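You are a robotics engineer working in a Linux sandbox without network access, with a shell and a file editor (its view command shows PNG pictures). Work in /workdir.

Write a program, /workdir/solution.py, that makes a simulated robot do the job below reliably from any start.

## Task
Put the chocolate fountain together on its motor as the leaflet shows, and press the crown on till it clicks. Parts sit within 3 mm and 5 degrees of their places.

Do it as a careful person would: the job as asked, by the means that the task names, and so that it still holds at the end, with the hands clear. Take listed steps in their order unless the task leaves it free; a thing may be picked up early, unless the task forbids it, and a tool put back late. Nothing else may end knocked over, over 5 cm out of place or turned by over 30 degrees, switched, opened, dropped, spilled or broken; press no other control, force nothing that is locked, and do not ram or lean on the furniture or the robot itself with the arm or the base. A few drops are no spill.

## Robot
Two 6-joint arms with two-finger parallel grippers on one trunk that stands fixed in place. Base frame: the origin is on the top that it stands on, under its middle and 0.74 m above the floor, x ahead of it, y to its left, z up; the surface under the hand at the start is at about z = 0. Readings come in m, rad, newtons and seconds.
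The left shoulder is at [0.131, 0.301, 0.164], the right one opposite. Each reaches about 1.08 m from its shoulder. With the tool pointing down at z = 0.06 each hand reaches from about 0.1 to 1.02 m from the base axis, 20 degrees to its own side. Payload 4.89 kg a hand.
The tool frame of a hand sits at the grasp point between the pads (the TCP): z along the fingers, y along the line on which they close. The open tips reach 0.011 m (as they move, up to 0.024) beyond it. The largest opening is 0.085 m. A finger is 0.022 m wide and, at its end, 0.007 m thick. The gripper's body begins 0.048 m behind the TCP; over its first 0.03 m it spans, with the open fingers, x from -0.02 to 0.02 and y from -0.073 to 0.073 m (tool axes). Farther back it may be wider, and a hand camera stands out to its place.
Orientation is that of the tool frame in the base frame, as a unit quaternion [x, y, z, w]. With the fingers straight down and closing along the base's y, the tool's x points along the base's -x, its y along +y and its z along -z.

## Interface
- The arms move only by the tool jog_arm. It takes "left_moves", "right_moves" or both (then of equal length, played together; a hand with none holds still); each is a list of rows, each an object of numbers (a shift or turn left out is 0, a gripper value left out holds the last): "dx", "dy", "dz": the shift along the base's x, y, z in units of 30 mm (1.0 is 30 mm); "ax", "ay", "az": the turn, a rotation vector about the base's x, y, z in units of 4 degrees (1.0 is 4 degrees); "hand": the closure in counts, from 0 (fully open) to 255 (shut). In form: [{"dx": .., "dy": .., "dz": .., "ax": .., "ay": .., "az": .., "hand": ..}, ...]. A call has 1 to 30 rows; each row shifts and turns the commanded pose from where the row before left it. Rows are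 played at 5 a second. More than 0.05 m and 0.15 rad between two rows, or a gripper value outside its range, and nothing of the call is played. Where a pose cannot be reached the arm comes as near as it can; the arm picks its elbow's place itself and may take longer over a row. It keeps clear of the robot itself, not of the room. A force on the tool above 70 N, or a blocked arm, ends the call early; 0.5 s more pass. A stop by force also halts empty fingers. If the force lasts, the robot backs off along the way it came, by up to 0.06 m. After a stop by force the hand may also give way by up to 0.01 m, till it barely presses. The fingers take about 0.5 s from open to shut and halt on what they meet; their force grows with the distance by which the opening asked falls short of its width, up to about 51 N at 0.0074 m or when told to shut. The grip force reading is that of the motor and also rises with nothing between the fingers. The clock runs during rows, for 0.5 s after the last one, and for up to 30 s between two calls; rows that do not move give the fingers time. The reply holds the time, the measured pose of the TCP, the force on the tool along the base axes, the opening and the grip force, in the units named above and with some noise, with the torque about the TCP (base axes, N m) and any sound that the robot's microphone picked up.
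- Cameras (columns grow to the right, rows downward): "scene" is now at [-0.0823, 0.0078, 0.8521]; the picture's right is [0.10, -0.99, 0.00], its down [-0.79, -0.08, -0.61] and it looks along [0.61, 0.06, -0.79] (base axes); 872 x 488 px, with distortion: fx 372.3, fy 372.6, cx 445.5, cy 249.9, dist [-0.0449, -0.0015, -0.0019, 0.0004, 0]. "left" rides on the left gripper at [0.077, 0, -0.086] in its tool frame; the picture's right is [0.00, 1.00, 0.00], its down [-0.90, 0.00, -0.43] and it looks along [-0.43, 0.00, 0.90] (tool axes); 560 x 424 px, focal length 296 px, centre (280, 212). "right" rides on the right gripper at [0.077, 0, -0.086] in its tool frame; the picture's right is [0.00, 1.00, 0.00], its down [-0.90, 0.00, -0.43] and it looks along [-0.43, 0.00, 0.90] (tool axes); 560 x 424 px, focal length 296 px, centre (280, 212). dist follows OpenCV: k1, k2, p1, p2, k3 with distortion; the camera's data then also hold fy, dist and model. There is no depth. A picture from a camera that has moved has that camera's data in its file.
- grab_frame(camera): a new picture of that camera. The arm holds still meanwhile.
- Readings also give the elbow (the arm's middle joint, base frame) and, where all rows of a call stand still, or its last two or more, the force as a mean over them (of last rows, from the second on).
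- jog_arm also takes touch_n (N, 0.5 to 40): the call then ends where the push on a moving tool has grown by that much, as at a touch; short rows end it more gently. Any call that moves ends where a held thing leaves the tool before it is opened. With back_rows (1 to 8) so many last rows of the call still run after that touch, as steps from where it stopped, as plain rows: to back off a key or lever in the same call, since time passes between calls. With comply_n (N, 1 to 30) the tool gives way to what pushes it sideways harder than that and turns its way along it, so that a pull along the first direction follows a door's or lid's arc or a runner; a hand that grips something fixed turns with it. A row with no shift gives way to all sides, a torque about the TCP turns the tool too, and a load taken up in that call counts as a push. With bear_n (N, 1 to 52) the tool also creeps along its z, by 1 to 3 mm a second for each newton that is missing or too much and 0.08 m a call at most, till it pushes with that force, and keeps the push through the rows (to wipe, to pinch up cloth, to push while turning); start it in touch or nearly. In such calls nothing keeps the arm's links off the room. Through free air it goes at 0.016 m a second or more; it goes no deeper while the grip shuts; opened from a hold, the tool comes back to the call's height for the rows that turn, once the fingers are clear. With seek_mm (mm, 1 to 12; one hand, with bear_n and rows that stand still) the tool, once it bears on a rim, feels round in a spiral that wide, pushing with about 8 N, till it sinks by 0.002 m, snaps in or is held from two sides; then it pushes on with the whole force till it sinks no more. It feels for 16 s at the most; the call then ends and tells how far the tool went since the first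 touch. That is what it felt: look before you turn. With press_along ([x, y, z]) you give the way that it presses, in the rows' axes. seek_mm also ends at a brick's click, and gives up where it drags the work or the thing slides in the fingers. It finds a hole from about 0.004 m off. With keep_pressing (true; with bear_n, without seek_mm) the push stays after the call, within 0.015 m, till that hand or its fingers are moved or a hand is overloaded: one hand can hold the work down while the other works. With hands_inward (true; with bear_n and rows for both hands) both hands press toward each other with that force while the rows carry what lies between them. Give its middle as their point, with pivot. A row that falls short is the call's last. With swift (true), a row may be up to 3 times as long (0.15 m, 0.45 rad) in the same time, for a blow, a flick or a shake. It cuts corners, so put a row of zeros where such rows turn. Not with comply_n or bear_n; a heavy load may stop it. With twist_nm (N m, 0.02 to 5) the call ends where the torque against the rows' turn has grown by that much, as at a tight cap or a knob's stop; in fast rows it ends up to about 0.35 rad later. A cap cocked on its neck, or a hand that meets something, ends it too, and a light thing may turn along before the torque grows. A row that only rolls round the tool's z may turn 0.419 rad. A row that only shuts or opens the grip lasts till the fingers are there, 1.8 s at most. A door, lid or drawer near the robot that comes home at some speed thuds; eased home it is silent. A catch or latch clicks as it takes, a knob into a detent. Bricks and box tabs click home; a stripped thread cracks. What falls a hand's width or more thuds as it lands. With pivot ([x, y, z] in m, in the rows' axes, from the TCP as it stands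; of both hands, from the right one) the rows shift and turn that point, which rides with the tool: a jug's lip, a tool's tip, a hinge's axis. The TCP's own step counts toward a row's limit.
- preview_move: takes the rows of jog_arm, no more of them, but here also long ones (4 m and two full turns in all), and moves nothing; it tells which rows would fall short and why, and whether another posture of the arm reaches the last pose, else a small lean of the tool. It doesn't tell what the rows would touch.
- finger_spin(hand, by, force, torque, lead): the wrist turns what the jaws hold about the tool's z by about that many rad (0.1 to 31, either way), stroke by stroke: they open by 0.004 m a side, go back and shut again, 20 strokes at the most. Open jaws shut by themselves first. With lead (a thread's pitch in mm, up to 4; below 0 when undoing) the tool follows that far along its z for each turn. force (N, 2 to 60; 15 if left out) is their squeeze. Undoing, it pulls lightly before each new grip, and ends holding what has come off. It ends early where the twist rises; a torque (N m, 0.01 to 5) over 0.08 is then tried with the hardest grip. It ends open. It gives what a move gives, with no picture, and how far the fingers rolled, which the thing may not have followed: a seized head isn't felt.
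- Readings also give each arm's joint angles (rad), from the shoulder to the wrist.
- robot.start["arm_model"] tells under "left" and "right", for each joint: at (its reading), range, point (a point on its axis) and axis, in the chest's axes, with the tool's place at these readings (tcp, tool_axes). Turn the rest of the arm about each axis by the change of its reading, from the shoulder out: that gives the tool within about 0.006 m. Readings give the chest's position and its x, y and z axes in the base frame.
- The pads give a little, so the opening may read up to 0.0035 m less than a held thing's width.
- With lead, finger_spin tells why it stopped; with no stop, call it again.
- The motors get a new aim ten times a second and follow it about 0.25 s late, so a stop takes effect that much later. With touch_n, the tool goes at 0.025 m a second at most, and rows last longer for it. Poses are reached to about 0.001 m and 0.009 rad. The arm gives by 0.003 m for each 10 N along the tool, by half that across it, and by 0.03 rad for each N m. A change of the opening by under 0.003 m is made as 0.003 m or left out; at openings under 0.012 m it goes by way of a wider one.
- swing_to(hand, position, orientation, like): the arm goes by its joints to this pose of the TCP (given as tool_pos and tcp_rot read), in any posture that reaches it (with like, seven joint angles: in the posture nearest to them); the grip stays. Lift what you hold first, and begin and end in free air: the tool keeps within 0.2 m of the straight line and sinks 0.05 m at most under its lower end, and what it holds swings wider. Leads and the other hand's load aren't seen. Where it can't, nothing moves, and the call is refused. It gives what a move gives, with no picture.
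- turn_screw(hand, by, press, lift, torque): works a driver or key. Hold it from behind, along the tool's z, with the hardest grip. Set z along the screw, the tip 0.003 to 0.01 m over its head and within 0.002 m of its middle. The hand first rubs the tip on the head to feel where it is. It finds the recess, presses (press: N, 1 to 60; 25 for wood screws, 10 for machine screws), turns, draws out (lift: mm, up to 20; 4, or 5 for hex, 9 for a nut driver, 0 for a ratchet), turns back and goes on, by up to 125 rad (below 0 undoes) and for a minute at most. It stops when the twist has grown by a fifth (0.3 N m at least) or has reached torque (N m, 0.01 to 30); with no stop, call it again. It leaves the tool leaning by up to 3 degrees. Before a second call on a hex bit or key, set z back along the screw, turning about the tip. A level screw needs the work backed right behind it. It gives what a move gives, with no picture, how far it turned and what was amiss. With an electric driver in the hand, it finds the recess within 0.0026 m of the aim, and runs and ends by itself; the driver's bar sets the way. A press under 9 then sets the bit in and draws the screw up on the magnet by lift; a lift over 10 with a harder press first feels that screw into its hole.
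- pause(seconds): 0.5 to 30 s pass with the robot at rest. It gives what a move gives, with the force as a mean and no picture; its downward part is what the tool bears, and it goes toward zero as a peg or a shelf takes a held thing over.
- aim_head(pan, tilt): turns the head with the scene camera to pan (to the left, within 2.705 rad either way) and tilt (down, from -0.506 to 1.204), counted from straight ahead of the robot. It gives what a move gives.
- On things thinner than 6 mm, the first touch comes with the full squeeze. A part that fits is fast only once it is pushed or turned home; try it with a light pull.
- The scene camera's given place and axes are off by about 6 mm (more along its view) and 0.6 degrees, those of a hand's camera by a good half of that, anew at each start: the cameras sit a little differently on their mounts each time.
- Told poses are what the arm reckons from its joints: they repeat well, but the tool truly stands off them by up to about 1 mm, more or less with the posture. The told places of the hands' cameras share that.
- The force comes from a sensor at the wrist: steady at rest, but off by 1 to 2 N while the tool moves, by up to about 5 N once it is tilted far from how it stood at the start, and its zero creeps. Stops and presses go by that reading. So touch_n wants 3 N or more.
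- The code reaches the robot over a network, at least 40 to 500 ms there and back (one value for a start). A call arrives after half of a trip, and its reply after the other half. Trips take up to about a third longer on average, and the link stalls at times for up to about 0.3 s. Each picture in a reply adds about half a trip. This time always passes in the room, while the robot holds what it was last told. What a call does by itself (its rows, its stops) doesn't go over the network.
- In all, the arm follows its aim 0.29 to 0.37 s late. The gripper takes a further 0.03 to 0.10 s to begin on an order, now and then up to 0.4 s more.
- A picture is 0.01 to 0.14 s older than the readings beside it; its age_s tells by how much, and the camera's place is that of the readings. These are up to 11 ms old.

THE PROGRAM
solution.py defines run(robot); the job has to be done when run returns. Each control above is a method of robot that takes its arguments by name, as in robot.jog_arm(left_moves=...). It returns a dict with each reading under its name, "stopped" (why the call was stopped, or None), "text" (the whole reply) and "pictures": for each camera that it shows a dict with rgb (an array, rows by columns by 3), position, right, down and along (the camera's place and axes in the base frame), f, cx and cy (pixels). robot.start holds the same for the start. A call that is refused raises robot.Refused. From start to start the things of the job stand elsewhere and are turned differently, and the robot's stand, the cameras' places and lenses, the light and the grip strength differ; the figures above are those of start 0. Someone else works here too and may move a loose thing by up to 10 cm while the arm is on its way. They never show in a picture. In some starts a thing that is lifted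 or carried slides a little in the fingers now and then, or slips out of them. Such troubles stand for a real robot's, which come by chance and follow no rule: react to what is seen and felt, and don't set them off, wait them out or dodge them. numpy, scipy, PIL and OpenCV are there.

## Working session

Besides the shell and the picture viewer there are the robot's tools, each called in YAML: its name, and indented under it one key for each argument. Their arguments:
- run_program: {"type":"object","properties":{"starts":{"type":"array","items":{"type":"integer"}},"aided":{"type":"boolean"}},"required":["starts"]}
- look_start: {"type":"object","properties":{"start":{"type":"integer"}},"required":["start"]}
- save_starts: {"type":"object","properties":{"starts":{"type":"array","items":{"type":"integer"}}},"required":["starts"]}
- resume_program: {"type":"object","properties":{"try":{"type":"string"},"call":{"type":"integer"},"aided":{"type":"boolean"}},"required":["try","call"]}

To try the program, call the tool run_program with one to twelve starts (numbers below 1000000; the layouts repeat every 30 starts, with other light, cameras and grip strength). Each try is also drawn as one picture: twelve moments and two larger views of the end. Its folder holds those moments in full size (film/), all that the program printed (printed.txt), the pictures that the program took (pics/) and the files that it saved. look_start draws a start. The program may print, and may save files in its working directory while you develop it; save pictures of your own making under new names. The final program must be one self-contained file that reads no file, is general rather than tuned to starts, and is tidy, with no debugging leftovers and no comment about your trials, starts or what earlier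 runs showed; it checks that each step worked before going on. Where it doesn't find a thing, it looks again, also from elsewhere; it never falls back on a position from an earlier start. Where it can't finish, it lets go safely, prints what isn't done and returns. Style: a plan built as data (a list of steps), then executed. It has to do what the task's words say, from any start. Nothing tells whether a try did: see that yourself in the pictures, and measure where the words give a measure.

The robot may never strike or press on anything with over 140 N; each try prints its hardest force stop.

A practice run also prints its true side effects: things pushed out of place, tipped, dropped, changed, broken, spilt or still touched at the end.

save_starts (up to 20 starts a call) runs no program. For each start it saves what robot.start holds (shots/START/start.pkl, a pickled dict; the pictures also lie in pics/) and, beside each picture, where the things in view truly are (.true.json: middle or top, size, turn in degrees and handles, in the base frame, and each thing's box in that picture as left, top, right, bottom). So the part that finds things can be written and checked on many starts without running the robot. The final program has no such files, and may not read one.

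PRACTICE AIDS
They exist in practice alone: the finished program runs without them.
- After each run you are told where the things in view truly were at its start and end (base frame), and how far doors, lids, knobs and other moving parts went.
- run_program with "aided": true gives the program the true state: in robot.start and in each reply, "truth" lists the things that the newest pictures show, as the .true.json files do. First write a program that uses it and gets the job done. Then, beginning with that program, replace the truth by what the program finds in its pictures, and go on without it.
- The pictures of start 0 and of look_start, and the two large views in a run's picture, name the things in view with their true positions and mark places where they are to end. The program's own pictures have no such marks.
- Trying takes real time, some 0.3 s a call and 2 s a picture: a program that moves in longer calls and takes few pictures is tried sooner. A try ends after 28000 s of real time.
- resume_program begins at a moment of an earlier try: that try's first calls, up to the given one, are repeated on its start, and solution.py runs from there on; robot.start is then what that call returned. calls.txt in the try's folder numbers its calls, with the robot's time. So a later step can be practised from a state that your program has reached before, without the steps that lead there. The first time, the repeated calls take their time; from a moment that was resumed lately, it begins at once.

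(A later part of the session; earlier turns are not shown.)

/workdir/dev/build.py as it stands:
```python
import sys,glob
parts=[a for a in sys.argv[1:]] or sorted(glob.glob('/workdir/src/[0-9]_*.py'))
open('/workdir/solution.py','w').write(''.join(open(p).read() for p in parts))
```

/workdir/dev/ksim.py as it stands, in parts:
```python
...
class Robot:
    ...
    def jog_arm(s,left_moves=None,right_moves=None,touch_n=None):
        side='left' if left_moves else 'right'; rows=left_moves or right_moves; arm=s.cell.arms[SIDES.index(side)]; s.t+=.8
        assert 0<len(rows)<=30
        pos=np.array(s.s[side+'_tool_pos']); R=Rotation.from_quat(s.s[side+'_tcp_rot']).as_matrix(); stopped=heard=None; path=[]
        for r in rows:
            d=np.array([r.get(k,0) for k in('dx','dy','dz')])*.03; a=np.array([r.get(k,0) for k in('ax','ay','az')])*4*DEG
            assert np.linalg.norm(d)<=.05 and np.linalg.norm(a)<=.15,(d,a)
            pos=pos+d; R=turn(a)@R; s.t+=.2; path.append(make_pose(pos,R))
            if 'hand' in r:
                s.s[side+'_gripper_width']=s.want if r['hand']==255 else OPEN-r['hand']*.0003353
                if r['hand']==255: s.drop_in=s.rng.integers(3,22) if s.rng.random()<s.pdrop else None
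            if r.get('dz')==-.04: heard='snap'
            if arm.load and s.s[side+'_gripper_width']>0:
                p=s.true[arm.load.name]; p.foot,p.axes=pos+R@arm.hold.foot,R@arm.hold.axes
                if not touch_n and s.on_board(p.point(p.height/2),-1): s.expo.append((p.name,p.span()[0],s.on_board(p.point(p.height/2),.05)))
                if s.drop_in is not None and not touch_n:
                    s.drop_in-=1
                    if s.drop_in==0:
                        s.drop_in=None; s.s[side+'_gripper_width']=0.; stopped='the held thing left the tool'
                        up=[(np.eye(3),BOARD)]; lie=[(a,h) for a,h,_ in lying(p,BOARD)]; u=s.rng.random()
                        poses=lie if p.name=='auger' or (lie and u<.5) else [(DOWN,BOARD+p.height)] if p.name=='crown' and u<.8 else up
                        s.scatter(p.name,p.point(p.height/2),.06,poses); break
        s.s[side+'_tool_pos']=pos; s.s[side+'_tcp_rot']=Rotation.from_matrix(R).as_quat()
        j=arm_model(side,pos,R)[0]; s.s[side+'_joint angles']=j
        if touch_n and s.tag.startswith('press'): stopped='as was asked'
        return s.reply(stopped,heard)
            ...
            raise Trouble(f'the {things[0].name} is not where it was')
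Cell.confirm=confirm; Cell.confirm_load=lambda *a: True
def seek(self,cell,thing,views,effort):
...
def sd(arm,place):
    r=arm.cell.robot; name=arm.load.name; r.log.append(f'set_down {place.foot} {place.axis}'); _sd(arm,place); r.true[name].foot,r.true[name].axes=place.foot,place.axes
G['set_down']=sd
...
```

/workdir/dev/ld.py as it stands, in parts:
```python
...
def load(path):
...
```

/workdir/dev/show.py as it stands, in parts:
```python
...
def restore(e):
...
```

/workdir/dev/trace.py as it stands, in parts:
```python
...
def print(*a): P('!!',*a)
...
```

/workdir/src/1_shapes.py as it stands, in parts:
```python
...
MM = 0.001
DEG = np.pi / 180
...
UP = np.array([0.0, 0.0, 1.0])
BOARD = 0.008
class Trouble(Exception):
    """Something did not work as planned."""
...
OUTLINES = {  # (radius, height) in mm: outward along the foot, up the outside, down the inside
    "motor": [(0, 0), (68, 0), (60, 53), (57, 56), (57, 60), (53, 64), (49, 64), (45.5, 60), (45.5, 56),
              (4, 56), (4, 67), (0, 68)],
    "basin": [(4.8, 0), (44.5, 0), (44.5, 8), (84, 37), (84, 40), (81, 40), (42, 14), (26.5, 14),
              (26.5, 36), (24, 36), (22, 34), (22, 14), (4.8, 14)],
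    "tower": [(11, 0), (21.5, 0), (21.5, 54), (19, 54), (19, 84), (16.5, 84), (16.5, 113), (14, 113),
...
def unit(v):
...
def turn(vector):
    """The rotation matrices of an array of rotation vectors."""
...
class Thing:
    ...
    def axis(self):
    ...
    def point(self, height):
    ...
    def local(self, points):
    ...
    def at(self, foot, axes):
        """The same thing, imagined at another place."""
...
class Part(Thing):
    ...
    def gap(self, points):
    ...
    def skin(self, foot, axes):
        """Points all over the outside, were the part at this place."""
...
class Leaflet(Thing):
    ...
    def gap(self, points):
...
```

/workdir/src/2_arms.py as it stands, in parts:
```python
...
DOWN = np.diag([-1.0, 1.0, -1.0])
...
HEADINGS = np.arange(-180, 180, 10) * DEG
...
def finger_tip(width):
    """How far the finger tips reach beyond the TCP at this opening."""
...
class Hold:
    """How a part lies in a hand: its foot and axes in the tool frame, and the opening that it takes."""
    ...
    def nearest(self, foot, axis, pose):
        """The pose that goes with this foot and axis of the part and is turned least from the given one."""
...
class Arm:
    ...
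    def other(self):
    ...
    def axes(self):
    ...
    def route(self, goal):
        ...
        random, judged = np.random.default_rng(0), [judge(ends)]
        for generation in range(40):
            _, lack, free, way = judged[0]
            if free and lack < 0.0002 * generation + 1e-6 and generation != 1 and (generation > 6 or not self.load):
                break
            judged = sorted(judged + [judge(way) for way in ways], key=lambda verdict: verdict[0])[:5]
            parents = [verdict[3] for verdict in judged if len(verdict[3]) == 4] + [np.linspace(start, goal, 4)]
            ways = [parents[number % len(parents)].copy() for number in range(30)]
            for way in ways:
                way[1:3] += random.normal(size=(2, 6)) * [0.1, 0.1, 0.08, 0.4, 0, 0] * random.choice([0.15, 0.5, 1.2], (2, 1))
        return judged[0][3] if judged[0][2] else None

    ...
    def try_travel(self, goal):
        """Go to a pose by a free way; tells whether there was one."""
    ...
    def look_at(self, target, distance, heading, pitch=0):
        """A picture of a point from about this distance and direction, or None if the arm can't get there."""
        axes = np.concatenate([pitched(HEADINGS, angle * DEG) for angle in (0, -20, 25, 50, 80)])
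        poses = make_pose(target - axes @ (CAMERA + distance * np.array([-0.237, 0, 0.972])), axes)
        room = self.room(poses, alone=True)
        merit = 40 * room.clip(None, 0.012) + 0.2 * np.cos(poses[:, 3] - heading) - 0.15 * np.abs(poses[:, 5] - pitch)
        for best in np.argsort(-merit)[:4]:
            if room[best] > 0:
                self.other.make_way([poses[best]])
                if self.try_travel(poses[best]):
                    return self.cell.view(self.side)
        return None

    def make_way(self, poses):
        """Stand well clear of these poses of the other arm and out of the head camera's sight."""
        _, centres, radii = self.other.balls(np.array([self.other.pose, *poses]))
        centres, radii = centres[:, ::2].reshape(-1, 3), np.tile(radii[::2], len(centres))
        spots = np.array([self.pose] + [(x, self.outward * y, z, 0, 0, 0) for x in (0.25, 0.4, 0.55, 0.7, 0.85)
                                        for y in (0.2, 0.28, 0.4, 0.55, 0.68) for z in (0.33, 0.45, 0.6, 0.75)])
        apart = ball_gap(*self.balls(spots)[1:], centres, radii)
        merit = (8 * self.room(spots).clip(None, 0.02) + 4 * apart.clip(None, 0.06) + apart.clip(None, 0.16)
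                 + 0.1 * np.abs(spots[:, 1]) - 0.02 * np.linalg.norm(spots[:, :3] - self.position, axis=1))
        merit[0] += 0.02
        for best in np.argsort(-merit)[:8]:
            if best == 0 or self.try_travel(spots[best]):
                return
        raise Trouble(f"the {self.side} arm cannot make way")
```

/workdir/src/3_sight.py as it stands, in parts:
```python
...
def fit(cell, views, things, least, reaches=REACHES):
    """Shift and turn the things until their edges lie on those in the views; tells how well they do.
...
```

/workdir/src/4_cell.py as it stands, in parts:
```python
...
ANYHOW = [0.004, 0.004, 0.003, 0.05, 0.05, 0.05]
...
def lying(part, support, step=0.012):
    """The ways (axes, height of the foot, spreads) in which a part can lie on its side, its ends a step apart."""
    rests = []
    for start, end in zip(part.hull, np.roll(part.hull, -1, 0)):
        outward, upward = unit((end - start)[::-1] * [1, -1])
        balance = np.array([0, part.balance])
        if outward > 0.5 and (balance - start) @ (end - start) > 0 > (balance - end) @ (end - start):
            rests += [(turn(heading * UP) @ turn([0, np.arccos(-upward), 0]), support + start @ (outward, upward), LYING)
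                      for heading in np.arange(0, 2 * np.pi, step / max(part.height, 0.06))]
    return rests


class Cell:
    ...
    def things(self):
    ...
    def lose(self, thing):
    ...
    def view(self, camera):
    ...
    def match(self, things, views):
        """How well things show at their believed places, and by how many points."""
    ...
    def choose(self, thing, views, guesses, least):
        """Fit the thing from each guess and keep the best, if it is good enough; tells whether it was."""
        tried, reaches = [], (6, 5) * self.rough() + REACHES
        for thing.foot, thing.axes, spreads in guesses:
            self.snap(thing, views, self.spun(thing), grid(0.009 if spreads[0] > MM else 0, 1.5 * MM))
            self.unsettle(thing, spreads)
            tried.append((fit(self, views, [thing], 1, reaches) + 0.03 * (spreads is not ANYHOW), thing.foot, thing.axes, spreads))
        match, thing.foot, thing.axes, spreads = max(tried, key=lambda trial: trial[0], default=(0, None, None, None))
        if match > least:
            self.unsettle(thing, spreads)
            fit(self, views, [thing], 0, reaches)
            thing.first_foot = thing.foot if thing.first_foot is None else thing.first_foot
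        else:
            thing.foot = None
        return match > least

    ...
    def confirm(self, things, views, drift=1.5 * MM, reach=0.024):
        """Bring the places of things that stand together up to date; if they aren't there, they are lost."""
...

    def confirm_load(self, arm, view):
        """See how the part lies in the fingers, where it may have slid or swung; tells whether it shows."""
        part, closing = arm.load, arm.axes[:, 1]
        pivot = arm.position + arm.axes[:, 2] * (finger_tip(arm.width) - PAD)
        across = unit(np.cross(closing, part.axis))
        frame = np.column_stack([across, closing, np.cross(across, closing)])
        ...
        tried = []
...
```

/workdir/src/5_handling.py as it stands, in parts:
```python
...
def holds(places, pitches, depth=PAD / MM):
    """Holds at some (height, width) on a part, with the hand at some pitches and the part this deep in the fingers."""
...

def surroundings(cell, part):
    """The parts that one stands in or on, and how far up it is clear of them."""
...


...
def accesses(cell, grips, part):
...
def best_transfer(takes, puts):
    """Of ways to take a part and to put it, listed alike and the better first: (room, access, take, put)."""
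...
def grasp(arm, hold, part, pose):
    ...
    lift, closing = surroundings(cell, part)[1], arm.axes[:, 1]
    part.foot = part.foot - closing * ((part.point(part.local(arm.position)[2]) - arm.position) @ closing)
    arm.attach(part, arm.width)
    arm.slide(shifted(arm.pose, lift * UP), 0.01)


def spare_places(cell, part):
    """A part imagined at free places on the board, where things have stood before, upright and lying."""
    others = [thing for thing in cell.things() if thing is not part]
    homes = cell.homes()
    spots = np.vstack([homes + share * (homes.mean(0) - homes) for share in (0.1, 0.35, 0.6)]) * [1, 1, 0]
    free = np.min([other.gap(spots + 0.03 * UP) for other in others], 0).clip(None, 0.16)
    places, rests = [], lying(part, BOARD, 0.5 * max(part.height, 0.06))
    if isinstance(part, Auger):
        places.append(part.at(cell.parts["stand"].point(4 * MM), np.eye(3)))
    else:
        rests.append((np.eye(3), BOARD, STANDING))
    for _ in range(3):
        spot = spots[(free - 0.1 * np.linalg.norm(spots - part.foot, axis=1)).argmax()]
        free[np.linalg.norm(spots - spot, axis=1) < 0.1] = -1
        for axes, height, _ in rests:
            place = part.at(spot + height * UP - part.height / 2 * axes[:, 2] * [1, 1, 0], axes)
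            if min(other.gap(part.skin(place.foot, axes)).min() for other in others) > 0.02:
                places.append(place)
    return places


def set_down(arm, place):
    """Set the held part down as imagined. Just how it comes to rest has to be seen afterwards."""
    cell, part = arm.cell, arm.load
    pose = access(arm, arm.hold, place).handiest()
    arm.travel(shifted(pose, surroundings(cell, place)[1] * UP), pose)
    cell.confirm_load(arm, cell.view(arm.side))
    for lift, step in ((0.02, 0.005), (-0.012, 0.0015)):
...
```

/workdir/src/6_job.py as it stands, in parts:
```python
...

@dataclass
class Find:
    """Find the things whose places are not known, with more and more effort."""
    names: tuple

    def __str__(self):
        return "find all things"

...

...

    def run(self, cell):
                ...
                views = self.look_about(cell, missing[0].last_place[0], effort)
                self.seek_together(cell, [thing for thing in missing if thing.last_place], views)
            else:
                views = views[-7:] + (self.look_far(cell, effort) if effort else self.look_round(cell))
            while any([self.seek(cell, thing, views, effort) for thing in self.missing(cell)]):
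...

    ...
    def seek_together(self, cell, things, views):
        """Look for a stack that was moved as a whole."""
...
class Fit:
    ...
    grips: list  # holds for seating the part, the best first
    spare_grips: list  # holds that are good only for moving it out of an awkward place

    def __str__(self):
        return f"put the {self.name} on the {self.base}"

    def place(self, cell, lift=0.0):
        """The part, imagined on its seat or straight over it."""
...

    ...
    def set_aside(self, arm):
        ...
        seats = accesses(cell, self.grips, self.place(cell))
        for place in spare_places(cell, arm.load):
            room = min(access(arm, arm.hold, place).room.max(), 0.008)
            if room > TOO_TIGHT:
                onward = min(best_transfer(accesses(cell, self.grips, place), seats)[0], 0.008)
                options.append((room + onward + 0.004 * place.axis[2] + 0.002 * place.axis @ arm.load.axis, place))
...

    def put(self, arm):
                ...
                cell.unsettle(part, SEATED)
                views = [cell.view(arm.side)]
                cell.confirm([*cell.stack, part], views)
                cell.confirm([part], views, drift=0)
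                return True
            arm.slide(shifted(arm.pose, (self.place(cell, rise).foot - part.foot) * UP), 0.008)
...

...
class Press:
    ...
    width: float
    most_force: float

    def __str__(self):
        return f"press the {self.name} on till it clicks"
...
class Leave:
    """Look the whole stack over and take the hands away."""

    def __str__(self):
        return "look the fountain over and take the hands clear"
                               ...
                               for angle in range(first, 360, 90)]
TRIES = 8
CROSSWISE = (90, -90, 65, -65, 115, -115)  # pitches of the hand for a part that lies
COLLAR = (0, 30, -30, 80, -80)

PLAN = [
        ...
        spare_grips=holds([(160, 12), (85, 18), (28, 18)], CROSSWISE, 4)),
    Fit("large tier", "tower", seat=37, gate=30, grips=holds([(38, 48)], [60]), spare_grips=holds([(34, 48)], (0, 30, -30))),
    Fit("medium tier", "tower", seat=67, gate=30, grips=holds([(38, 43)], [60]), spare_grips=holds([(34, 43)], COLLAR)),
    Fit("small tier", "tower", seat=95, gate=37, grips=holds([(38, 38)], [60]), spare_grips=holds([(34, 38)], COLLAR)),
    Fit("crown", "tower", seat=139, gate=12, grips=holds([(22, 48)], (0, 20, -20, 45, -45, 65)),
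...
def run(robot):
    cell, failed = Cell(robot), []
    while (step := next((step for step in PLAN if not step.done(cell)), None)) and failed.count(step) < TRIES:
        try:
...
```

```bash
cd /workdir/dev; cat > t19.py <<'E'
from show import *
import collections
S=collections.defaultdict(list)
for d in sorted(glob.glob('/workdir/runs/016_*')):
    if '68' in d: continue
    L=load(d+'/log.pkl')
    for i,e in enumerate(L):
        if e['cam']!='scene' or not e['tag'].startswith('put'): continue
        c=restore(e); v=c.view(e)
        for t in c.things():
            if t not in c.stack and not any(a.load is t for a in c.arms):
                m,n=c.match([t],[v]); S[t.name].append((m,n))
                if n>50 and m<.3: print(d[-7:],i,t.name,round(m,2),n)
                tw=t.at(t.foot+[.02,.025,0],t.axes); m,n=c.match([tw],[v]); S[t.name+' moved'].append((m,n))
for k,x in S.items():
    x=np.array(x); y=x[x[:,1]>50]; print(k,len(x),len(y),np.percentile(x[:,1],[10,50,90]),np.percentile(y[:,0],[0,10,50,90,100]) if len(y) else '')
E
python t19.py
```

```text
start70 19 tower 0.29 100
start70 19 auger 0.29 77
start70 27 auger 0.29 54
start71 12 auger 0.26 59
start71 36 medium tier 0.27 63
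start72 12 auger 0.29 62
start77 44 crown 0.28 63
start79 12 crown 0.24 62
start79 37 crown 0.14 62
start79 45 crown 0.14 62
start82 12 auger 0.29 55
start83 12 leaflet 0.27 267
start83 12 tower 0.18 59
start83 12 auger 0.19 65
start83 12 medium tier 0.29 91
start83 12 crown 0.27 61
start83 12 stand 0.28 52
start83 21 auger 0.29 65
leaflet 76 76 [282.  299.  359.5] [0.27 0.58 0.77 0.81 0.83]
leaflet moved 76 76 [289. 305. 358.] [0.14 0.15 0.17 0.21 0.24]
tower 11 9 [ 41. 112. 133.] [0.18 0.27 0.41 0.42 0.44]
tower moved 11 8 [ 12. 112. 130.] [0.05 0.06 0.1  0.16 0.19]
auger 22 19 [43.9 65.  90.7] [0.19 0.28 0.32 0.42 0.43]
auger moved 22 15 [25.3 63.  92.5] [0.09 0.1  0.12 0.14 0.15]
large tier 33 31 [113. 128. 152.] [0.31 0.45 0.55 0.62 0.67]
large tier moved 33 31 [ 98. 125. 147.] [0.09 0.09 0.11 0.14 0.16]
medium tier 44 43 [ 91.  98. 118.] [0.27 0.39 0.5  0.55 0.58]
medium tier moved 44 42 [ 90.3  96.  113. ] [0.06 0.09 0.12 0.15 0.17]
small tier 55 53 [ 87.  95. 116.] [0.3  0.4  0.49 0.59 0.62]
small tier moved 55 53 [ 85.  94. 111.] [0.07 0.08 0.1  0.14 0.15]
crown 65 51 [ 0. 66. 77.] [0.14 0.31 0.46 0.5  0.52]
crown moved 65 44 [ 0. 62. 74.] [0.02 0.03 0.06 0.1  0.13]
stand 76 61 [ 7. 58. 69.] [0.28 0.5  0.62 0.68 0.7 ]
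stand moved 76 55 [31. 57. 69.] [0.04 0.05 0.07 0.09 0.12]
```

```bash
cd /workdir; python - <<'E'
p='src/4_cell.py'; s=open(p).read()
s=s.replace('''        balance = np.array([0, part.balance])
        if outward > 0.5 and (balance - start) @ (end - start) > 0 > (balance - end) @ (end - start):
''','''        beyond = ((0, part.balance) - (start + end) / 2) @ (-upward, outward)
        if outward > 0.5 and abs(beyond) < np.linalg.norm(end - start) / 2 + 0.003:
''')
s=s.replace('''    def confirm_load(self''','''    def survey(self, views):
        """Give up the places of the loose things that the views do not show where they should."""
        for thing in self.things():
            if thing not in self.stack and all(arm.load is not thing for arm in self.arms):
                match, count = self.match([thing], views)
                if count > 70 and match < 0.2:
                    self.lose(thing)

    def confirm_load(self''')
s=s.replace('''            tried.append((fit(self, views, [thing], 1, reaches) + 0.03 * (spreads is not ANYHOW), thing.foot, thing.axes, spreads))
''','''            if self.match([thing], views)[1] > 80:
                match = fit(self, views, [thing], 1, reaches) + 0.03 * (spreads is not ANYHOW)
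                tried.append((match, thing.foot, thing.axes, spreads))
''')
open(p,'w').write(s)
p='src/6_job.py'; s=open(p).read()
s=s.replace('''                self.seek_together(cell, [thing for thing in missing if thing.last_place], views)
''','''                self.seek_together(cell, [thing for thing in missing if thing.last_place], views)
                cell.survey(views)
''')
s=s.replace('''                views = [cell.view(arm.side)]
                cell.confirm([*cell.stack, part], views)
                cell.confirm([part], views, drift=0)
''','''                views = [cell.view(arm.side), cell.view("scene")]
                cell.confirm([*cell.stack, part], views)
                cell.confirm([part], views[:1], drift=0)
                cell.survey(views)
''')
s=s.replace('''    names: tuple

''','''    names: tuple
    tries: int = 2

''')
s=s.replace('''out of an awkward place
''','''out of an awkward place
    tries: int = 10
''')
s=s.replace('''    most_force: float
''','''    most_force: float
    tries: int = 4
''')
s=s.replace('''take the hands away."""
''','''take the hands away."""
    tries: int = 4
''')
s=s.replace("TRIES = 8\n","").replace("failed.count(step) < TRIES","failed.count(step) < step.tries")
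s=s.replace("@dataclass\nclass","@dataclass(eq=False)\nclass")
open(p,'w').write(s)
E
sed -i 's/^Cell.confirm=confirm;/Cell.survey=lambda *a: None; Cell.confirm=confirm;/' dev/ksim.py; cd dev; export OMP_NUM_THREADS=1 OPENBLAS_NUM_THREADS=1;  (timeout 550 python ksim.py 0.35 100 114 > /tmp/o1 2>&1 & timeout 550 python ksim.py 0.35 115 129 > /tmp/o2 2>&1; wait); cat /tmp/o1 /tmp/o2
```

```text
104 FAIL 718s cpu 44 0 []
105 FAIL 597s cpu 28 0 []
110 FAIL 235s cpu 40 9 ['the medium tier cannot be got at']
111 FAIL 151s cpu 9 9 ['the large tier cannot be got at']
113 FAIL 695s cpu 36 0 []
114 FAIL 412s cpu 49 9 ['the auger cannot be got at']
failed 6 of 15 {'basin': '0.084 0.000', 'tower': '0.096 0.003', 'auger': '0.131 0.003', 'large tier': '0.147 0.002', 'medium tier': '0.127 0.009', 'small tier': '0.158 0.005', 'crown': '0.124 0.002'}
115 FAIL 698s cpu 50 0 []
116 ok 292s cpu 97 1 ['the left arm cannot make way']
117 FAIL 414s cpu 28 8 ['the large tier cannot be got at']
119 ok 547s cpu 28 3 ['!! The crown does not go down to its seat as it is held; it is set aside and taken anew.', 'there is no place to set the crown down']
120 FAIL 313s cpu 28 9 ['the medium tier cannot be got at']
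121 FAIL 232s cpu 11 9 ['the large tier cannot be got at']
124 FAIL 575s cpu 31 0 []
125 FAIL 152s cpu 12 9 ['the auger cannot be got at']
126 FAIL 386s cpu 22 9 ['the small tier cannot be got at']
127 FAIL 388s cpu 28 9 ['the medium tier cannot be got at']
128 FAIL 246s cpu 16 8 ['the small tier cannot be got at']
129 FAIL 319s cpu 15 6 ['the medium tier cannot be got at']
failed 10 of 15 {'basin': '0.079 0.000', 'tower': '0.101 0.014', 'auger': '0.116 0.000', 'large tier': '0.162 0.009', 'medium tier': '0.125 0.003', 'small tier': '0.172 0.018', 'crown': '0.121 0.003'}
```

```bash
cd /workdir; python - <<'E'
p='src/5_handling.py'; s=open(p).read()
s=s.replace('''def surroundings(''','''def rim_holds(name):
    """Holds that pinch the thin wall of a tier at its rim, with the camera on either side."""
    rim, inner = np.insert(np.array(OUTLINES[name][1:3]) * MM, 0, 0, axis=1)
    along = unit(inner - rim)
    tools = [np.column_stack([across, np.cross(along, across), along]) for across in np.outer([1, -1], [1, 0, 0])]
    return [Hold(finger_tip(0) * UP - (rim + 0.013 * along - [0, 0, MM]) @ tool, tool.T, 3 * MM) for tool in tools]


def surroundings(''')
s=s.replace('''    part.foot = part.foot - closing * ((part.point(part.local(arm.position)[2]) - arm.position) @ closing)
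''','''    part.foot = part.foot + closing * ((arm.position - hold.nearest(part.foot, part.axis, arm.pose)[:3]) @ closing)
''')
a=s.index("def spare_places("); b=s.index("def set_down(")
s=s[:a]+'''def spare_places(cell, part):
    """A part imagined at free places on the board: pairs of how it is let go and how it comes to rest."""
    others, homes = [thing for thing in cell.things() if thing is not part], cell.homes()
    spots = np.vstack([homes + share * (homes.mean(0) - homes) for share in (0.15, 0.35, 0.6)]) * [1, 1, 0]
    free = np.min([other.gap(spots + 0.03 * UP) for other in others], 0).clip(None, 0.16)
    upright, places = (np.eye(3), BOARD), []
    if part.name.endswith("tier"):
        leaning = [(turn(heading * UP) @ turn([0, tilt, 0]), BOARD + part.radius * np.sin(tilt))
                   for heading in HEADINGS[::3] for tilt in (50 * DEG, 63 * DEG)]
        pairs = [(rest, upright) for rest in [upright] + leaning]
    else:
        pairs = [(rest[:2], rest[:2]) for rest in lying(part, BOARD, 0.5 * max(part.height, 0.06))]
        if isinstance(part, Auger):
            places.append([part.at(cell.parts["stand"].point(4 * MM), np.eye(3))] * 2)
        else:
            pairs.append((upright, upright))
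    for _ in range(3):
        spot = spots[(free - 0.1 * np.linalg.norm(spots - part.foot, axis=1)).argmax()]
        free[np.linalg.norm(spots - spot, axis=1) < 0.1] = -1
        for pair in pairs:
            pair = [part.at(spot + height * UP - part.height / 2 * axes[:, 2] * [1, 1, 0], axes) for axes, height in pair]
            if min(other.gap(part.skin(twin.foot, twin.axes)).min() for other in others for twin in pair) > 0.02:
                places.append(pair)
    return places


'''+s[b:]
open(p,'w').write(s)
p='src/6_job.py'; s=open(p).read()
s=s.replace('''        for place in spare_places(cell, arm.load):''','''        for place, rest in spare_places(cell, arm.load):''')
s=s.replace("accesses(cell, self.grips, place), seats)[0], 0.008)","accesses(cell, self.grips, rest), seats)[0], 0.008)")
s=s.replace('spare_grips=holds([(34, 48)], (0, 30, -30))),','\n        spare_grips=holds([(34, 48)], (0, 30, -30)) + rim_holds("large tier")),')
s=s.replace('spare_grips=holds([(34, 43)], COLLAR)),','\n        spare_grips=holds([(34, 43)], (0, 30, -30)) + rim_holds("medium tier")),')
s=s.replace('spare_grips=holds([(34, 38)], COLLAR)),','\n        spare_grips=holds([(34, 38)], (0, 30, -30)) + rim_holds("small tier")),')
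s=s.replace(", \n",",\n").replace("COLLAR = (0, 30, -30, 80, -80)\n","")
open(p,'w').write(s)
p='dev/ksim.py'; s=open(p).read()
s=s.replace("r.true[name].foot,r.true[name].axes=place.foot,place.axes","r.true[name].foot,r.true[name].axes=(place.foot*[1,1,0]+BOARD*UP,np.eye(3)) if .3<place.axis[2]<.9 else (place.foot,place.axes)")
s=s.replace("if p.name=='crown' and u<.8 else up","if p.name not in('basin','tower') and u<.8 else up")
s=s.replace("s.s[side+'_gripper_width']=0.; stopped","s.s[side+'_gripper_width']=-.01; stopped")
open(p,'w').write(s)
E
cd dev; export OMP_NUM_THREADS=1 OPENBLAS_NUM_THREADS=1; for n in "large tier" "small tier"; do python t18.py "$n" lie 40 > /tmp/o1 2>&1 & python t18.py "$n" down 40 > /tmp/o2 2>&1; wait; tail -6 /tmp/o1; tail -6 /tmp/o2; done;  (timeout 400 python ksim.py 0.35 100 114 > /tmp/o1 2>&1 & timeout 400 python ksim.py 0.35 115 129 > /tmp/o2 2>&1; wait); cat /tmp/o1 /tmp/o2
```

```text
Counter({'good': 40})
Counter({'good': 40})
38 -12  large tier@0 [0.52 0.1 ] [0.15 0.84] [-16.53  19.66   8.69]
Counter({'good': 39, 'bad': 1})
Counter({'good': 40})
100 ok 660s cpu 59 2 ['!! The medium tier does not go down to its seat as it is held; it is set aside and taken anew.', 'the left arm has no free way']
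109 FAIL 517s cpu 56 5 ['!! The large tier does not go down to its seat as it is held; it is set aside and taken anew.', 'the left arm has no free way']
116 ok 292s cpu 100 1 ['the left arm cannot make way']
119 ok 551s cpu 28 3 ['!! The crown does not go down to its seat as it is held; it is set aside and taken anew.', 'there is no place to set the crown down']
```

```bash
cd /workdir/dev; export OMP_NUM_THREADS=1 OPENBLAS_NUM_THREADS=1; python t16.py 109 0.35 2 > /tmp/o1 2>&1 & python t16.py 119 0.35 2 > /tmp/o2 2>&1; wait; cut -c1-250 /tmp/o1 | tail -32; echo; cut -c1-200 /tmp/o2 | tail -16; python t16.py 116 0.35 3 | cut -c1-250 | head -12
```

```text
grasp left large tier [100.   0.  60.]
large tier to [0.49 0.32] axis [ 0.  0. -1.]
!! Trouble in the step 'put the large tier on the tower': the large tier slipped out of the fingers
grasp left large tier [ 10.   -51.34  -0.  ]
set_down [0.48 0.35 0.06] [-0.77 -0.    0.64]
grasp left large tier [90.  0. 60.]
large tier to [0.51 0.14] axis [ 0.  0. -1.]
!! Trouble in the step 'put the large tier on the tower': the large tier slipped out of the fingers
grasp left large tier [ 10.   -51.34  -0.  ]
set_down [0.48 0.35 0.06] [-0.77 -0.    0.64]
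large tier to [0.45 0.28] axis [ 0.  0. -1.]
!! Trouble in the step 'put the large tier on the tower': the large tier slipped out of the fingers
grasp left large tier [  0.   -51.34   0.  ]
set_down [0.48 0.35 0.06] [-0.77 -0.    0.64]
grasp left large tier [90.  0. 60.]
large tier to [0.49 0.12] axis [ 0.  0. -1.]
!! Trouble in the step 'put the large tier on the tower': the large tier slipped out of the fingers
grasp left large tier [  0.   -51.34   0.  ]
set_down [0.48 0.35 0.06] [-0.77 -0.    0.64]
large tier to [0.48 0.12] axis [ 0.2  -0.66 -0.73]
!! Trouble in the step 'put the large tier on the tower': the large tier slipped out of the fingers
grasp left large tier [168.73 -14.27  26.54]
set_down [0.46 0.37 0.06] [ 0.38 -0.66  0.64]
!! Trouble in the step 'put the large tier on the tower': the left arm has no free way
!! The large tier does not go down to its seat as it is held; it is set aside and taken anew.
set_down [0.46 0.37 0.06] [ 0.38 -0.66  0.64]
!! Trouble in the step 'put the large tier on the tower': the left arm has no free way
!! The large tier does not go down to its seat as it is held; it is set aside and taken anew.
set_down [0.47 0.37 0.06] [ 0.   -0.77  0.64]
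!! Trouble in the step 'put the large tier on the tower': the left arm has no free way
!! Not done: put the large tier on the tower; put the medium tier on the tower; put the small tier on the tower; put the crown on the tower; press the crown on till it clicks; look the fountain over and take the hands clear
set_down [0.47 0.37 0.06] [ 0.   -0.77  0.64]

crown to [ 0.5  -0.02] axis [ 0.  0. -1.]
!! Trouble in the step 'put the crown on the tower': the crown slipped out of the fingers
grasp right crown [ 30.  -0. -20.]
!! Trouble in the step 'put the crown on the tower': there is no place to set the crown down
crown to [ 0.48 -0.  ] axis [ 0.  0. -1.]
!! The crown does not go down to its seat as it is held; it is set aside and taken anew.
!! Trouble in the step 'put the crown on the tower': there is no place to set the crown down
grasp left crown [-90.   0.  50.]
set_down [ 0.49 -0.12  0.03] [ 0.28 -0.94  0.19]
crown to [ 0.51 -0.04] axis [ 0.09 -0.98  0.19]
!! Trouble in the step 'put the crown on the tower': the crown slipped out of the fingers
grasp left crown [ 95.02  -0.   -33.89]
crown to [ 0.53 -0.06] axis [ 0.76 -0.62  0.19]
!! Trouble in the step 'put the crown on the tower': the crown slipped out of the fingers
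grasp right crown [143.99  -9.9  -13.58]
!! The fountain is together and its crown has clicked.
NO WAY left make_way travel from [ 0.7   0.68  0.45 -0.   -0.   -0.  ] to [0.25 0.2  0.6  0.   0.   0.  ] other [ 0.35  0.08  0.25  2.44 -0.    1.05] room [-0.    0.08] alone [0.03 0.08]
{}
NO WAY left make_way travel from [ 0.7   0.68  0.45 -0.   -0.   -0.  ] to [0.25 0.28 0.6  0.   0.   0.  ] other [ 0.35  0.08  0.25  2.44 -0.    1.05] room [-0.    0.07] alone [0.03 0.08]
{}
NO WAY left make_way travel from [ 0.7   0.68  0.45 -0.   -0.   -0.  ] to [0.4  0.28 0.33 0.   0.   0.  ] other [ 0.35  0.08  0.25  2.44 -0.    1.05] room [-0.    0.04] alone [0.03 0.08]
{}
grasp left basin [-40.   0.   0.]
grasp left tower [-20.  -0. -25.]
grasp left auger [-30.  -0. -30.]
grasp left large tier [ 0.  0. 60.]
grasp left medium tier [30. -0. 60.]
grasp left small tier [30. -0. 60.]
```

```bash
cd /workdir; python - <<'E'
p='src/2_arms.py'; s=open(p).read()
s=s.replace("* [0.1, 0.1, 0.08, 0.4, 0, 0] * random.choice([0.15, 0.5, 1.2], (2, 1))","* spreads * random.choice([0.15, 0.5, 1.2], (2, 1))")
s=s.replace("            for way in ways:\n                way[1:3]","            spreads = [0.1, 0.1, 0.08, 0.4] + [0.25 * (not free)] * 2\n            for way in ways:\n                way[1:3]")
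s=s.replace('''        for best in np.argsort(-merit)[:8]:
            if best == 0 or self.try_travel(spots[best]):
                return
        raise Trouble(f"the {self.side} arm cannot make way")
''','''        for best in np.argsort(-merit)[:4]:
            if best == 0 or self.try_travel(spots[best]):
                break
''')
open(p,'w').write(s)
p='src/5_handling.py'; s=open(p).read()
s=s.replace('''    for _ in range(3):
        spot = spots''','''    if part.axis[2] < -0.8 and part.height < 0.05:
        pairs.append([(DOWN, BOARD + part.height)] * 2)
    for _ in range(3):
        spot = spots''')
open(p,'w').write(s)
p='src/6_job.py'; s=open(p).read()
s=s.replace("onward = min(best_transfer(accesses(cell, self.grips, rest), seats)[0], 0.008)","onward = np.clip(best_transfer(accesses(cell, self.grips, rest), seats)[0], -0.015, 0.008)")
open(p,'w').write(s)
E
cd dev; export OMP_NUM_THREADS=1 OPENBLAS_NUM_THREADS=1; (python ksim.py 0.2 200 239 > /tmp/k1 2>&1 &) ; cd ..; python dev/build.py src/[0-9]_*.py dev/trace.py; python -c "import solution"
```

```text
(no output)
```

run_program:
  starts: [68,79,81,88,89,91,92,93,94,95]
  aided: true

```text
start 68: the program ran to its end; ended at 314 s after 165 calls; force stops 0; side effects: none; picture: runs/017_start68/film.png
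truly, at the start (base frame, m): fountain motor middle [0.491, -0.019, 0.042], turned 98.0 degrees; fountain basin middle [0.48, -0.218, 0.028], turned 89.0 degrees; fountain tower middle [0.693, -0.15, 0.083], turned -20.0 degrees; fountain auger middle [0.619, -0.33, 0.097], turned 89.0 degrees; large fountain tier middle [0.481, 0.362, 0.026], turned 89.0 degrees; medium fountain tier middle [0.675, 0.349, 0.026], turned -10.0 degrees; small fountain tier middle [0.417, 0.136, 0.026], turned 43.0 degrees; fountain crown middle [0.67, 0.098, 0.022], turned -52.0 degrees; auger stand middle [0.619, -0.33, 0.026], turned 89.0 degrees; grey prep board middle [0.538, 0.031, 0.004], turned 89.0 degrees; fountain leaflet middle [0.214, -0.05, 0.133], turned 85.0 degrees
truly, at the end (base frame, m): fountain motor middle [0.491, -0.019, 0.042], turned 98.0 degrees; fountain basin middle [0.491, -0.019, 0.084], turned 110.0 degrees; fountain tower middle [0.49, -0.019, 0.153], turned -19.0 degrees; fountain auger middle [0.619, -0.33, 0.097], turned 89.0 degrees; large fountain tier middle [0.481, 0.362, 0.026], turned 89.0 degrees; medium fountain tier middle [0.675, 0.349, 0.026], turned -10.0 degrees; small fountain tier middle [0.417, 0.136, 0.026], turned 43.0 degrees; fountain crown middle [0.67, 0.098, 0.022], turned -52.0 degrees; auger stand middle [0.619, -0.33, 0.026], turned 89.0 degrees; fountain leaflet middle [0.214, -0.05, 0.133], turned 85.0 degrees

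start 79: the program ran to its end; ended at 497 s after 256 calls; force stops 0; side effects: none; picture: runs/017_start79/film.png
truly, at the start (base frame, m): fountain motor middle [0.56, 0.01, 0.042], turned -100.0 degrees; fountain basin middle [0.438, -0.249, 0.028], turned 90.0 degrees; fountain tower middle [0.584, -0.219, 0.083], turned -105.0 degrees; fountain auger middle [0.579, -0.358, 0.097], turned 90.0 degrees; large fountain tier middle [0.458, 0.42, 0.026], turned -72.0 degrees; medium fountain tier middle [0.592, 0.207, 0.026], turned -103.0 degrees; small fountain tier middle [0.387, -0.003, 0.026], turned -96.0 degrees; fountain crown middle [0.625, 0.364, 0.022], turned -44.0 degrees; fountain leaflet middle [0.178, -0.115, 0.133], turned 89.0 degrees; grey prep board middle [0.491, 0.001, 0.004], turned 90.0 degrees; auger stand middle [0.579, -0.358, 0.026], turned 90.0 degrees
truly, at the end (base frame, m): fountain motor middle [0.56, 0.01, 0.042], turned -100.0 degrees; fountain basin middle [0.56, 0.009, 0.084], turned 110.0 degrees; fountain tower middle [0.561, 0.009, 0.153], turned -95.0 degrees; fountain auger middle [0.562, 0.008, 0.163], turned 113.0 degrees; large fountain tier middle [0.561, 0.008, 0.133], turned -132.0 degrees; medium fountain tier middle [0.561, 0.008, 0.163], turned -113.0 degrees; small fountain tier middle [0.561, 0.009, 0.191], turned -127.0 degrees; fountain crown middle [0.561, 0.009, 0.23], turned -84.0 degrees

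start 81: the program ran to its end; ended at 387 s after 245 calls; force stops 0; side effects: none; picture: runs/017_start81/film.png
truly, at the start (base frame, m): fountain motor middle [0.514, 0.028, 0.042], turned -83.0 degrees; fountain basin middle [0.485, -0.2, 0.028], turned 90.0 degrees; fountain tower middle [0.537, -0.337, 0.083], turned -167.0 degrees; fountain auger middle [0.625, -0.31, 0.097], turned 90.0 degrees; large fountain tier middle [0.442, 0.47, 0.026], turned 18.0 degrees; medium fountain tier middle [0.673, 0.181, 0.026], turned 85.0 degrees; small fountain tier middle [0.437, 0.196, 0.026], turned -155.0 degrees; fountain crown middle [0.635, 0.425, 0.022], turned 43.0 degrees; auger stand middle [0.625, -0.31, 0.026], turned 90.0 degrees; grey prep board middle [0.54, 0.05, 0.004], turned 90.0 degrees; fountain leaflet middle [0.208, -0.044, 0.133], turned 101.0 degrees
truly, at the end (base frame, m): fountain motor middle [0.514, 0.028, 0.042], turned -83.0 degrees; fountain basin middle [0.514, 0.028, 0.084], turned 110.0 degrees; fountain tower middle [0.514, 0.028, 0.153], turned -122.0 degrees; fountain auger middle [0.515, 0.028, 0.163], turned 127.0 degrees; large fountain tier middle [0.514, 0.027, 0.133], turned -48.0 degrees; medium fountain tier middle [0.514, 0.027, 0.163], turned 76.0 degrees; small fountain tier middle [0.514, 0.028, 0.191], turned -179.0 degrees; fountain crown middle [0.514, 0.028, 0.23], turned 2.0 degrees; auger stand middle [0.625, -0.31, 0.026], turned 90.0 degrees

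start 88: the program ran to its end; ended at 1044 s after 495 calls; force stops 0; side effects: none; picture: runs/017_start88/film.png
truly, at the start (base frame, m): fountain motor middle [0.599, 0.1, 0.042], turned 128.0 degrees; fountain basin middle [0.486, -0.125, 0.028], turned -92.0 degrees; fountain tower middle [0.52, -0.266, 0.083], turned 132.0 degrees; fountain auger middle [0.611, -0.271, 0.097], turned 89.0 degrees; large fountain tier middle [0.533, 0.461, 0.026], turned 174.0 degrees; medium fountain tier middle [0.636, 0.287, 0.026], turned 8.0 degrees; small fountain tier middle [0.425, 0.162, 0.026], turned 91.0 degrees; fountain crown middle [0.661, 0.484, 0.022], turned -20.0 degrees; fountain leaflet middle [0.192, -0.124, 0.133], turned 84.0 degrees; grey prep board middle [0.532, 0.09, 0.004], turned 89.0 degrees; auger stand middle [0.611, -0.271, 0.026], turned 89.0 degrees
truly, at the end (base frame, m): fountain motor middle [0.599, 0.1, 0.042], turned 128.0 degrees; fountain basin middle [0.599, 0.1, 0.084], turned -74.0 degrees; fountain tower middle [0.6, 0.099, 0.153], turned 161.0 degrees; fountain auger middle [0.601, 0.099, 0.163], turned 113.0 degrees; large fountain tier middle [0.6, 0.099, 0.133], turned 134.0 degrees; medium fountain tier middle [0.6, 0.1, 0.163], turned -10.0 degrees; small fountain tier middle [0.6, 0.099, 0.191], turned 81.0 degrees; fountain crown middle [0.6, 0.099, 0.23], turned -59.0 degrees

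start 89: the program ran to its end; ended at 520 s after 272 calls; force stops 0; side effects: none; picture: runs/017_start89/film.png
truly, at the start (base frame, m): fountain motor middle [0.631, 0.089, 0.042], turned 25.0 degrees; fountain basin middle [0.483, -0.167, 0.028], turned 91.0 degrees; fountain tower middle [0.639, -0.155, 0.083], turned -130.0 degrees; fountain auger middle [0.625, -0.274, 0.097], turned 91.0 degrees; large fountain tier middle [0.631, 0.469, 0.026], turned 150.0 degrees; medium fountain tier middle [0.606, 0.275, 0.026], turned 91.0 degrees; small fountain tier middle [0.356, 0.216, 0.025], turned -104.0 degrees; fountain crown middle [0.494, 0.245, 0.022], turned -35.0 degrees; auger stand middle [0.625, -0.274, 0.026], turned 91.0 degrees; grey prep board middle [0.534, 0.084, 0.004], turned 91.0 degrees; fountain leaflet middle [0.205, -0.102, 0.133], turned 98.0 degrees
truly, at the end (base frame, m): fountain motor middle [0.631, 0.089, 0.042], turned 25.0 degrees; fountain basin middle [0.631, 0.089, 0.084], turned 111.0 degrees; fountain tower middle [0.632, 0.089, 0.153], turned -110.0 degrees; fountain auger middle [0.632, 0.09, 0.163], turned 123.0 degrees; large fountain tier middle [0.632, 0.088, 0.133], turned 110.0 degrees; medium fountain tier middle [0.632, 0.089, 0.163], turned 71.0 degrees; small fountain tier middle [0.632, 0.089, 0.191], turned -115.0 degrees; fountain crown middle [0.632, 0.089, 0.23], turned -45.0 degrees; auger stand middle [0.625, -0.274, 0.026], turned 91.0 degrees

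start 91: the program ran to its end; ended at 433 s after 254 calls; force stops 0; side effects: none; picture: runs/017_start91/film.png
truly, at the start (base frame, m): fountain motor middle [0.493, -0.041, 0.042], turned 91.0 degrees; fountain basin middle [0.481, -0.291, 0.028], turned 91.0 degrees; fountain tower middle [0.651, -0.214, 0.083], turned 117.0 degrees; fountain auger middle [0.622, -0.4, 0.097], turned 91.0 degrees; large fountain tier middle [0.49, 0.361, 0.026], turned -82.0 degrees; medium fountain tier middle [0.662, -0.002, 0.026], turned -57.0 degrees; small fountain tier middle [0.42, 0.097, 0.026], turned -137.0 degrees; fountain crown middle [0.695, 0.199, 0.022], turned -83.0 degrees; grey prep board middle [0.533, -0.041, 0.004], turned 91.0 degrees; auger stand middle [0.622, -0.4, 0.026], turned 91.0 degrees; fountain leaflet middle [0.213, -0.161, 0.133], turned 92.0 degrees
truly, at the end (base frame, m): fountain motor middle [0.493, -0.041, 0.042], turned 91.0 degrees; fountain basin middle [0.494, -0.041, 0.084], turned 121.0 degrees; fountain tower middle [0.493, -0.041, 0.153], turned 136.0 degrees; fountain auger middle [0.494, -0.042, 0.163], turned 129.0 degrees; large fountain tier middle [0.493, -0.041, 0.133], turned -133.0 degrees; medium fountain tier middle [0.493, -0.041, 0.163], turned -66.0 degrees; small fountain tier middle [0.493, -0.041, 0.191], turned -157.0 degrees; fountain crown middle [0.493, -0.041, 0.23], turned -114.0 degrees; fountain leaflet middle [0.213, -0.161, 0.133], turned 92.0 degrees

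start 92: the program ran to its end; ended at 455 s after 267 calls; force stops 0; side effects: none; picture: runs/017_start92/film.png
truly, at the start (base frame, m): fountain motor middle [0.543, 0.039, 0.042], turned 14.0 degrees; fountain basin middle [0.472, -0.215, 0.028], turned 89.0 degrees; fountain tower middle [0.674, -0.077, 0.083], turned -79.0 degrees; fountain auger middle [0.61, -0.328, 0.097], turned 89.0 degrees; large fountain tier middle [0.478, 0.401, 0.026], turned -136.0 degrees; medium fountain tier middle [0.656, 0.253, 0.026], turned 162.0 degrees; small fountain tier middle [0.376, 0.241, 0.026], turned -81.0 degrees; fountain crown middle [0.701, 0.389, 0.022], turned 134.0 degrees; grey prep board middle [0.532, 0.034, 0.004], turned 89.0 degrees; auger stand middle [0.61, -0.328, 0.026], turned 89.0 degrees; fountain leaflet middle [0.219, -0.095, 0.133], turned 89.0 degrees
truly, at the end (base frame, m): fountain motor middle [0.544, 0.039, 0.042], turned 14.0 degrees; fountain basin middle [0.543, 0.039, 0.084], turned 118.0 degrees; fountain tower middle [0.543, 0.039, 0.153], turned -68.0 degrees; fountain auger middle [0.543, 0.039, 0.163], turned 129.0 degrees; large fountain tier middle [0.542, 0.039, 0.133], turned 174.0 degrees; medium fountain tier middle [0.543, 0.039, 0.163], turned 162.0 degrees; small fountain tier middle [0.543, 0.039, 0.191], turned -111.0 degrees; fountain crown middle [0.543, 0.039, 0.23], turned 103.0 degrees; fountain leaflet middle [0.219, -0.095, 0.133], turned 89.0 degrees

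start 93: the program ran to its end; ended at 541 s after 271 calls; force stops 0; side effects: none; picture: runs/017_start93/film.png
truly, at the start (base frame, m): fountain motor middle [0.477, -0.022, 0.042], turned 147.0 degrees; fountain basin middle [0.47, -0.241, 0.028], turned -4.0 degrees; fountain tower middle [0.635, 0.05, 0.083], turned 147.0 degrees; fountain auger middle [0.625, -0.36, 0.097], turned 90.0 degrees; large fountain tier middle [0.617, 0.421, 0.026], turned -179.0 degrees; medium fountain tier middle [0.659, 0.187, 0.026], turned -154.0 degrees; small fountain tier middle [0.458, 0.254, 0.026], turned 118.0 degrees; fountain crown middle [0.475, 0.372, 0.022], turned 150.0 degrees; grey prep board middle [0.54, 0.0, 0.004], turned 90.0 degrees; auger stand middle [0.625, -0.36, 0.026], turned 90.0 degrees; fountain leaflet middle [0.242, -0.27, 0.133], turned 90.0 degrees
truly, at the end (base frame, m): fountain motor middle [0.477, -0.022, 0.042], turned 147.0 degrees; fountain basin middle [0.478, -0.022, 0.084], turned 6.0 degrees; fountain tower middle [0.478, -0.023, 0.153], turned 137.0 degrees; fountain auger middle [0.479, -0.023, 0.163], turned 106.0 degrees; large fountain tier middle [0.478, -0.023, 0.133], turned 131.0 degrees; medium fountain tier middle [0.478, -0.023, 0.163], turned -175.0 degrees; small fountain tier middle [0.478, -0.022, 0.191], turned 128.0 degrees; fountain crown middle [0.478, -0.023, 0.23], turned 114.0 degrees

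start 94: the program ran to its end; ended at 490 s after 249 calls; force stops 0; side effects: none; picture: runs/017_start94/film.png
truly, at the start (base frame, m): fountain motor middle [0.575, 0.028, 0.042], turned 86.0 degrees; fountain basin middle [0.481, -0.21, 0.028], turned 89.0 degrees; fountain tower middle [0.701, 0.077, 0.083], turned -51.0 degrees; fountain auger middle [0.62, -0.321, 0.097], turned 89.0 degrees; large fountain tier middle [0.483, 0.37, 0.026], turned 89.0 degrees; medium fountain tier middle [0.643, 0.248, 0.026], turned -68.0 degrees; small fountain tier middle [0.421, 0.188, 0.026], turned 114.0 degrees; fountain crown middle [0.584, 0.384, 0.022], turned 3.0 degrees; grey prep board middle [0.539, 0.039, 0.004], turned 89.0 degrees; auger stand middle [0.62, -0.321, 0.026], turned 89.0 degrees; fountain leaflet middle [0.229, -0.117, 0.133], turned 90.0 degrees
truly, at the end (base frame, m): fountain motor middle [0.575, 0.028, 0.042], turned 86.0 degrees; fountain basin middle [0.576, 0.028, 0.084], turned 109.0 degrees; fountain tower middle [0.576, 0.028, 0.153], turned -61.0 degrees; fountain auger middle [0.577, 0.029, 0.163], turned 124.0 degrees; large fountain tier middle [0.576, 0.028, 0.133], turned 40.0 degrees; medium fountain tier middle [0.576, 0.028, 0.163], turned -88.0 degrees; small fountain tier middle [0.575, 0.028, 0.191], turned 94.0 degrees; fountain crown middle [0.576, 0.028, 0.23], turned -37.0 degrees; auger stand middle [0.62, -0.321, 0.026], turned 89.0 degrees; fountain leaflet middle [0.229, -0.117, 0.133], turned 90.0 degrees

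start 95: the program ran to its end; ended at 451 s after 255 calls; force stops 0; side effects: none; picture: runs/017_start95/film.png
truly, at the start (base frame, m): fountain motor middle [0.608, -0.003, 0.042], turned 160.0 degrees; fountain basin middle [0.473, -0.199, 0.028], turned 89.0 degrees; fountain tower middle [0.64, -0.138, 0.083], turned -111.0 degrees; fountain auger middle [0.611, -0.312, 0.097], turned 89.0 degrees; large fountain tier middle [0.455, 0.463, 0.026], turned 108.0 degrees; medium fountain tier middle [0.64, 0.23, 0.026], turned -46.0 degrees; small fountain tier middle [0.389, 0.18, 0.026], turned 94.0 degrees; fountain crown middle [0.626, 0.451, 0.022], turned 57.0 degrees; auger stand middle [0.611, -0.312, 0.026], turned 89.0 degrees; grey prep board middle [0.534, 0.049, 0.004], turned 89.0 degrees; fountain leaflet middle [0.21, -0.133, 0.133], turned 95.0 degrees
truly, at the end (base frame, m): fountain motor middle [0.608, -0.003, 0.042], turned 160.0 degrees; fountain basin middle [0.608, -0.004, 0.084], turned 99.0 degrees; fountain tower middle [0.608, -0.004, 0.153], turned -101.0 degrees; fountain auger middle [0.609, -0.004, 0.163], turned 115.0 degrees; large fountain tier middle [0.609, -0.004, 0.133], turned 38.0 degrees; medium fountain tier middle [0.608, -0.004, 0.163], turned -67.0 degrees; small fountain tier middle [0.608, -0.004, 0.191], turned 74.0 degrees; fountain crown middle [0.608, -0.004, 0.23], turned 16.0 degrees; fountain leaflet middle [0.21, -0.133, 0.133], turned 95.0 degrees
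```

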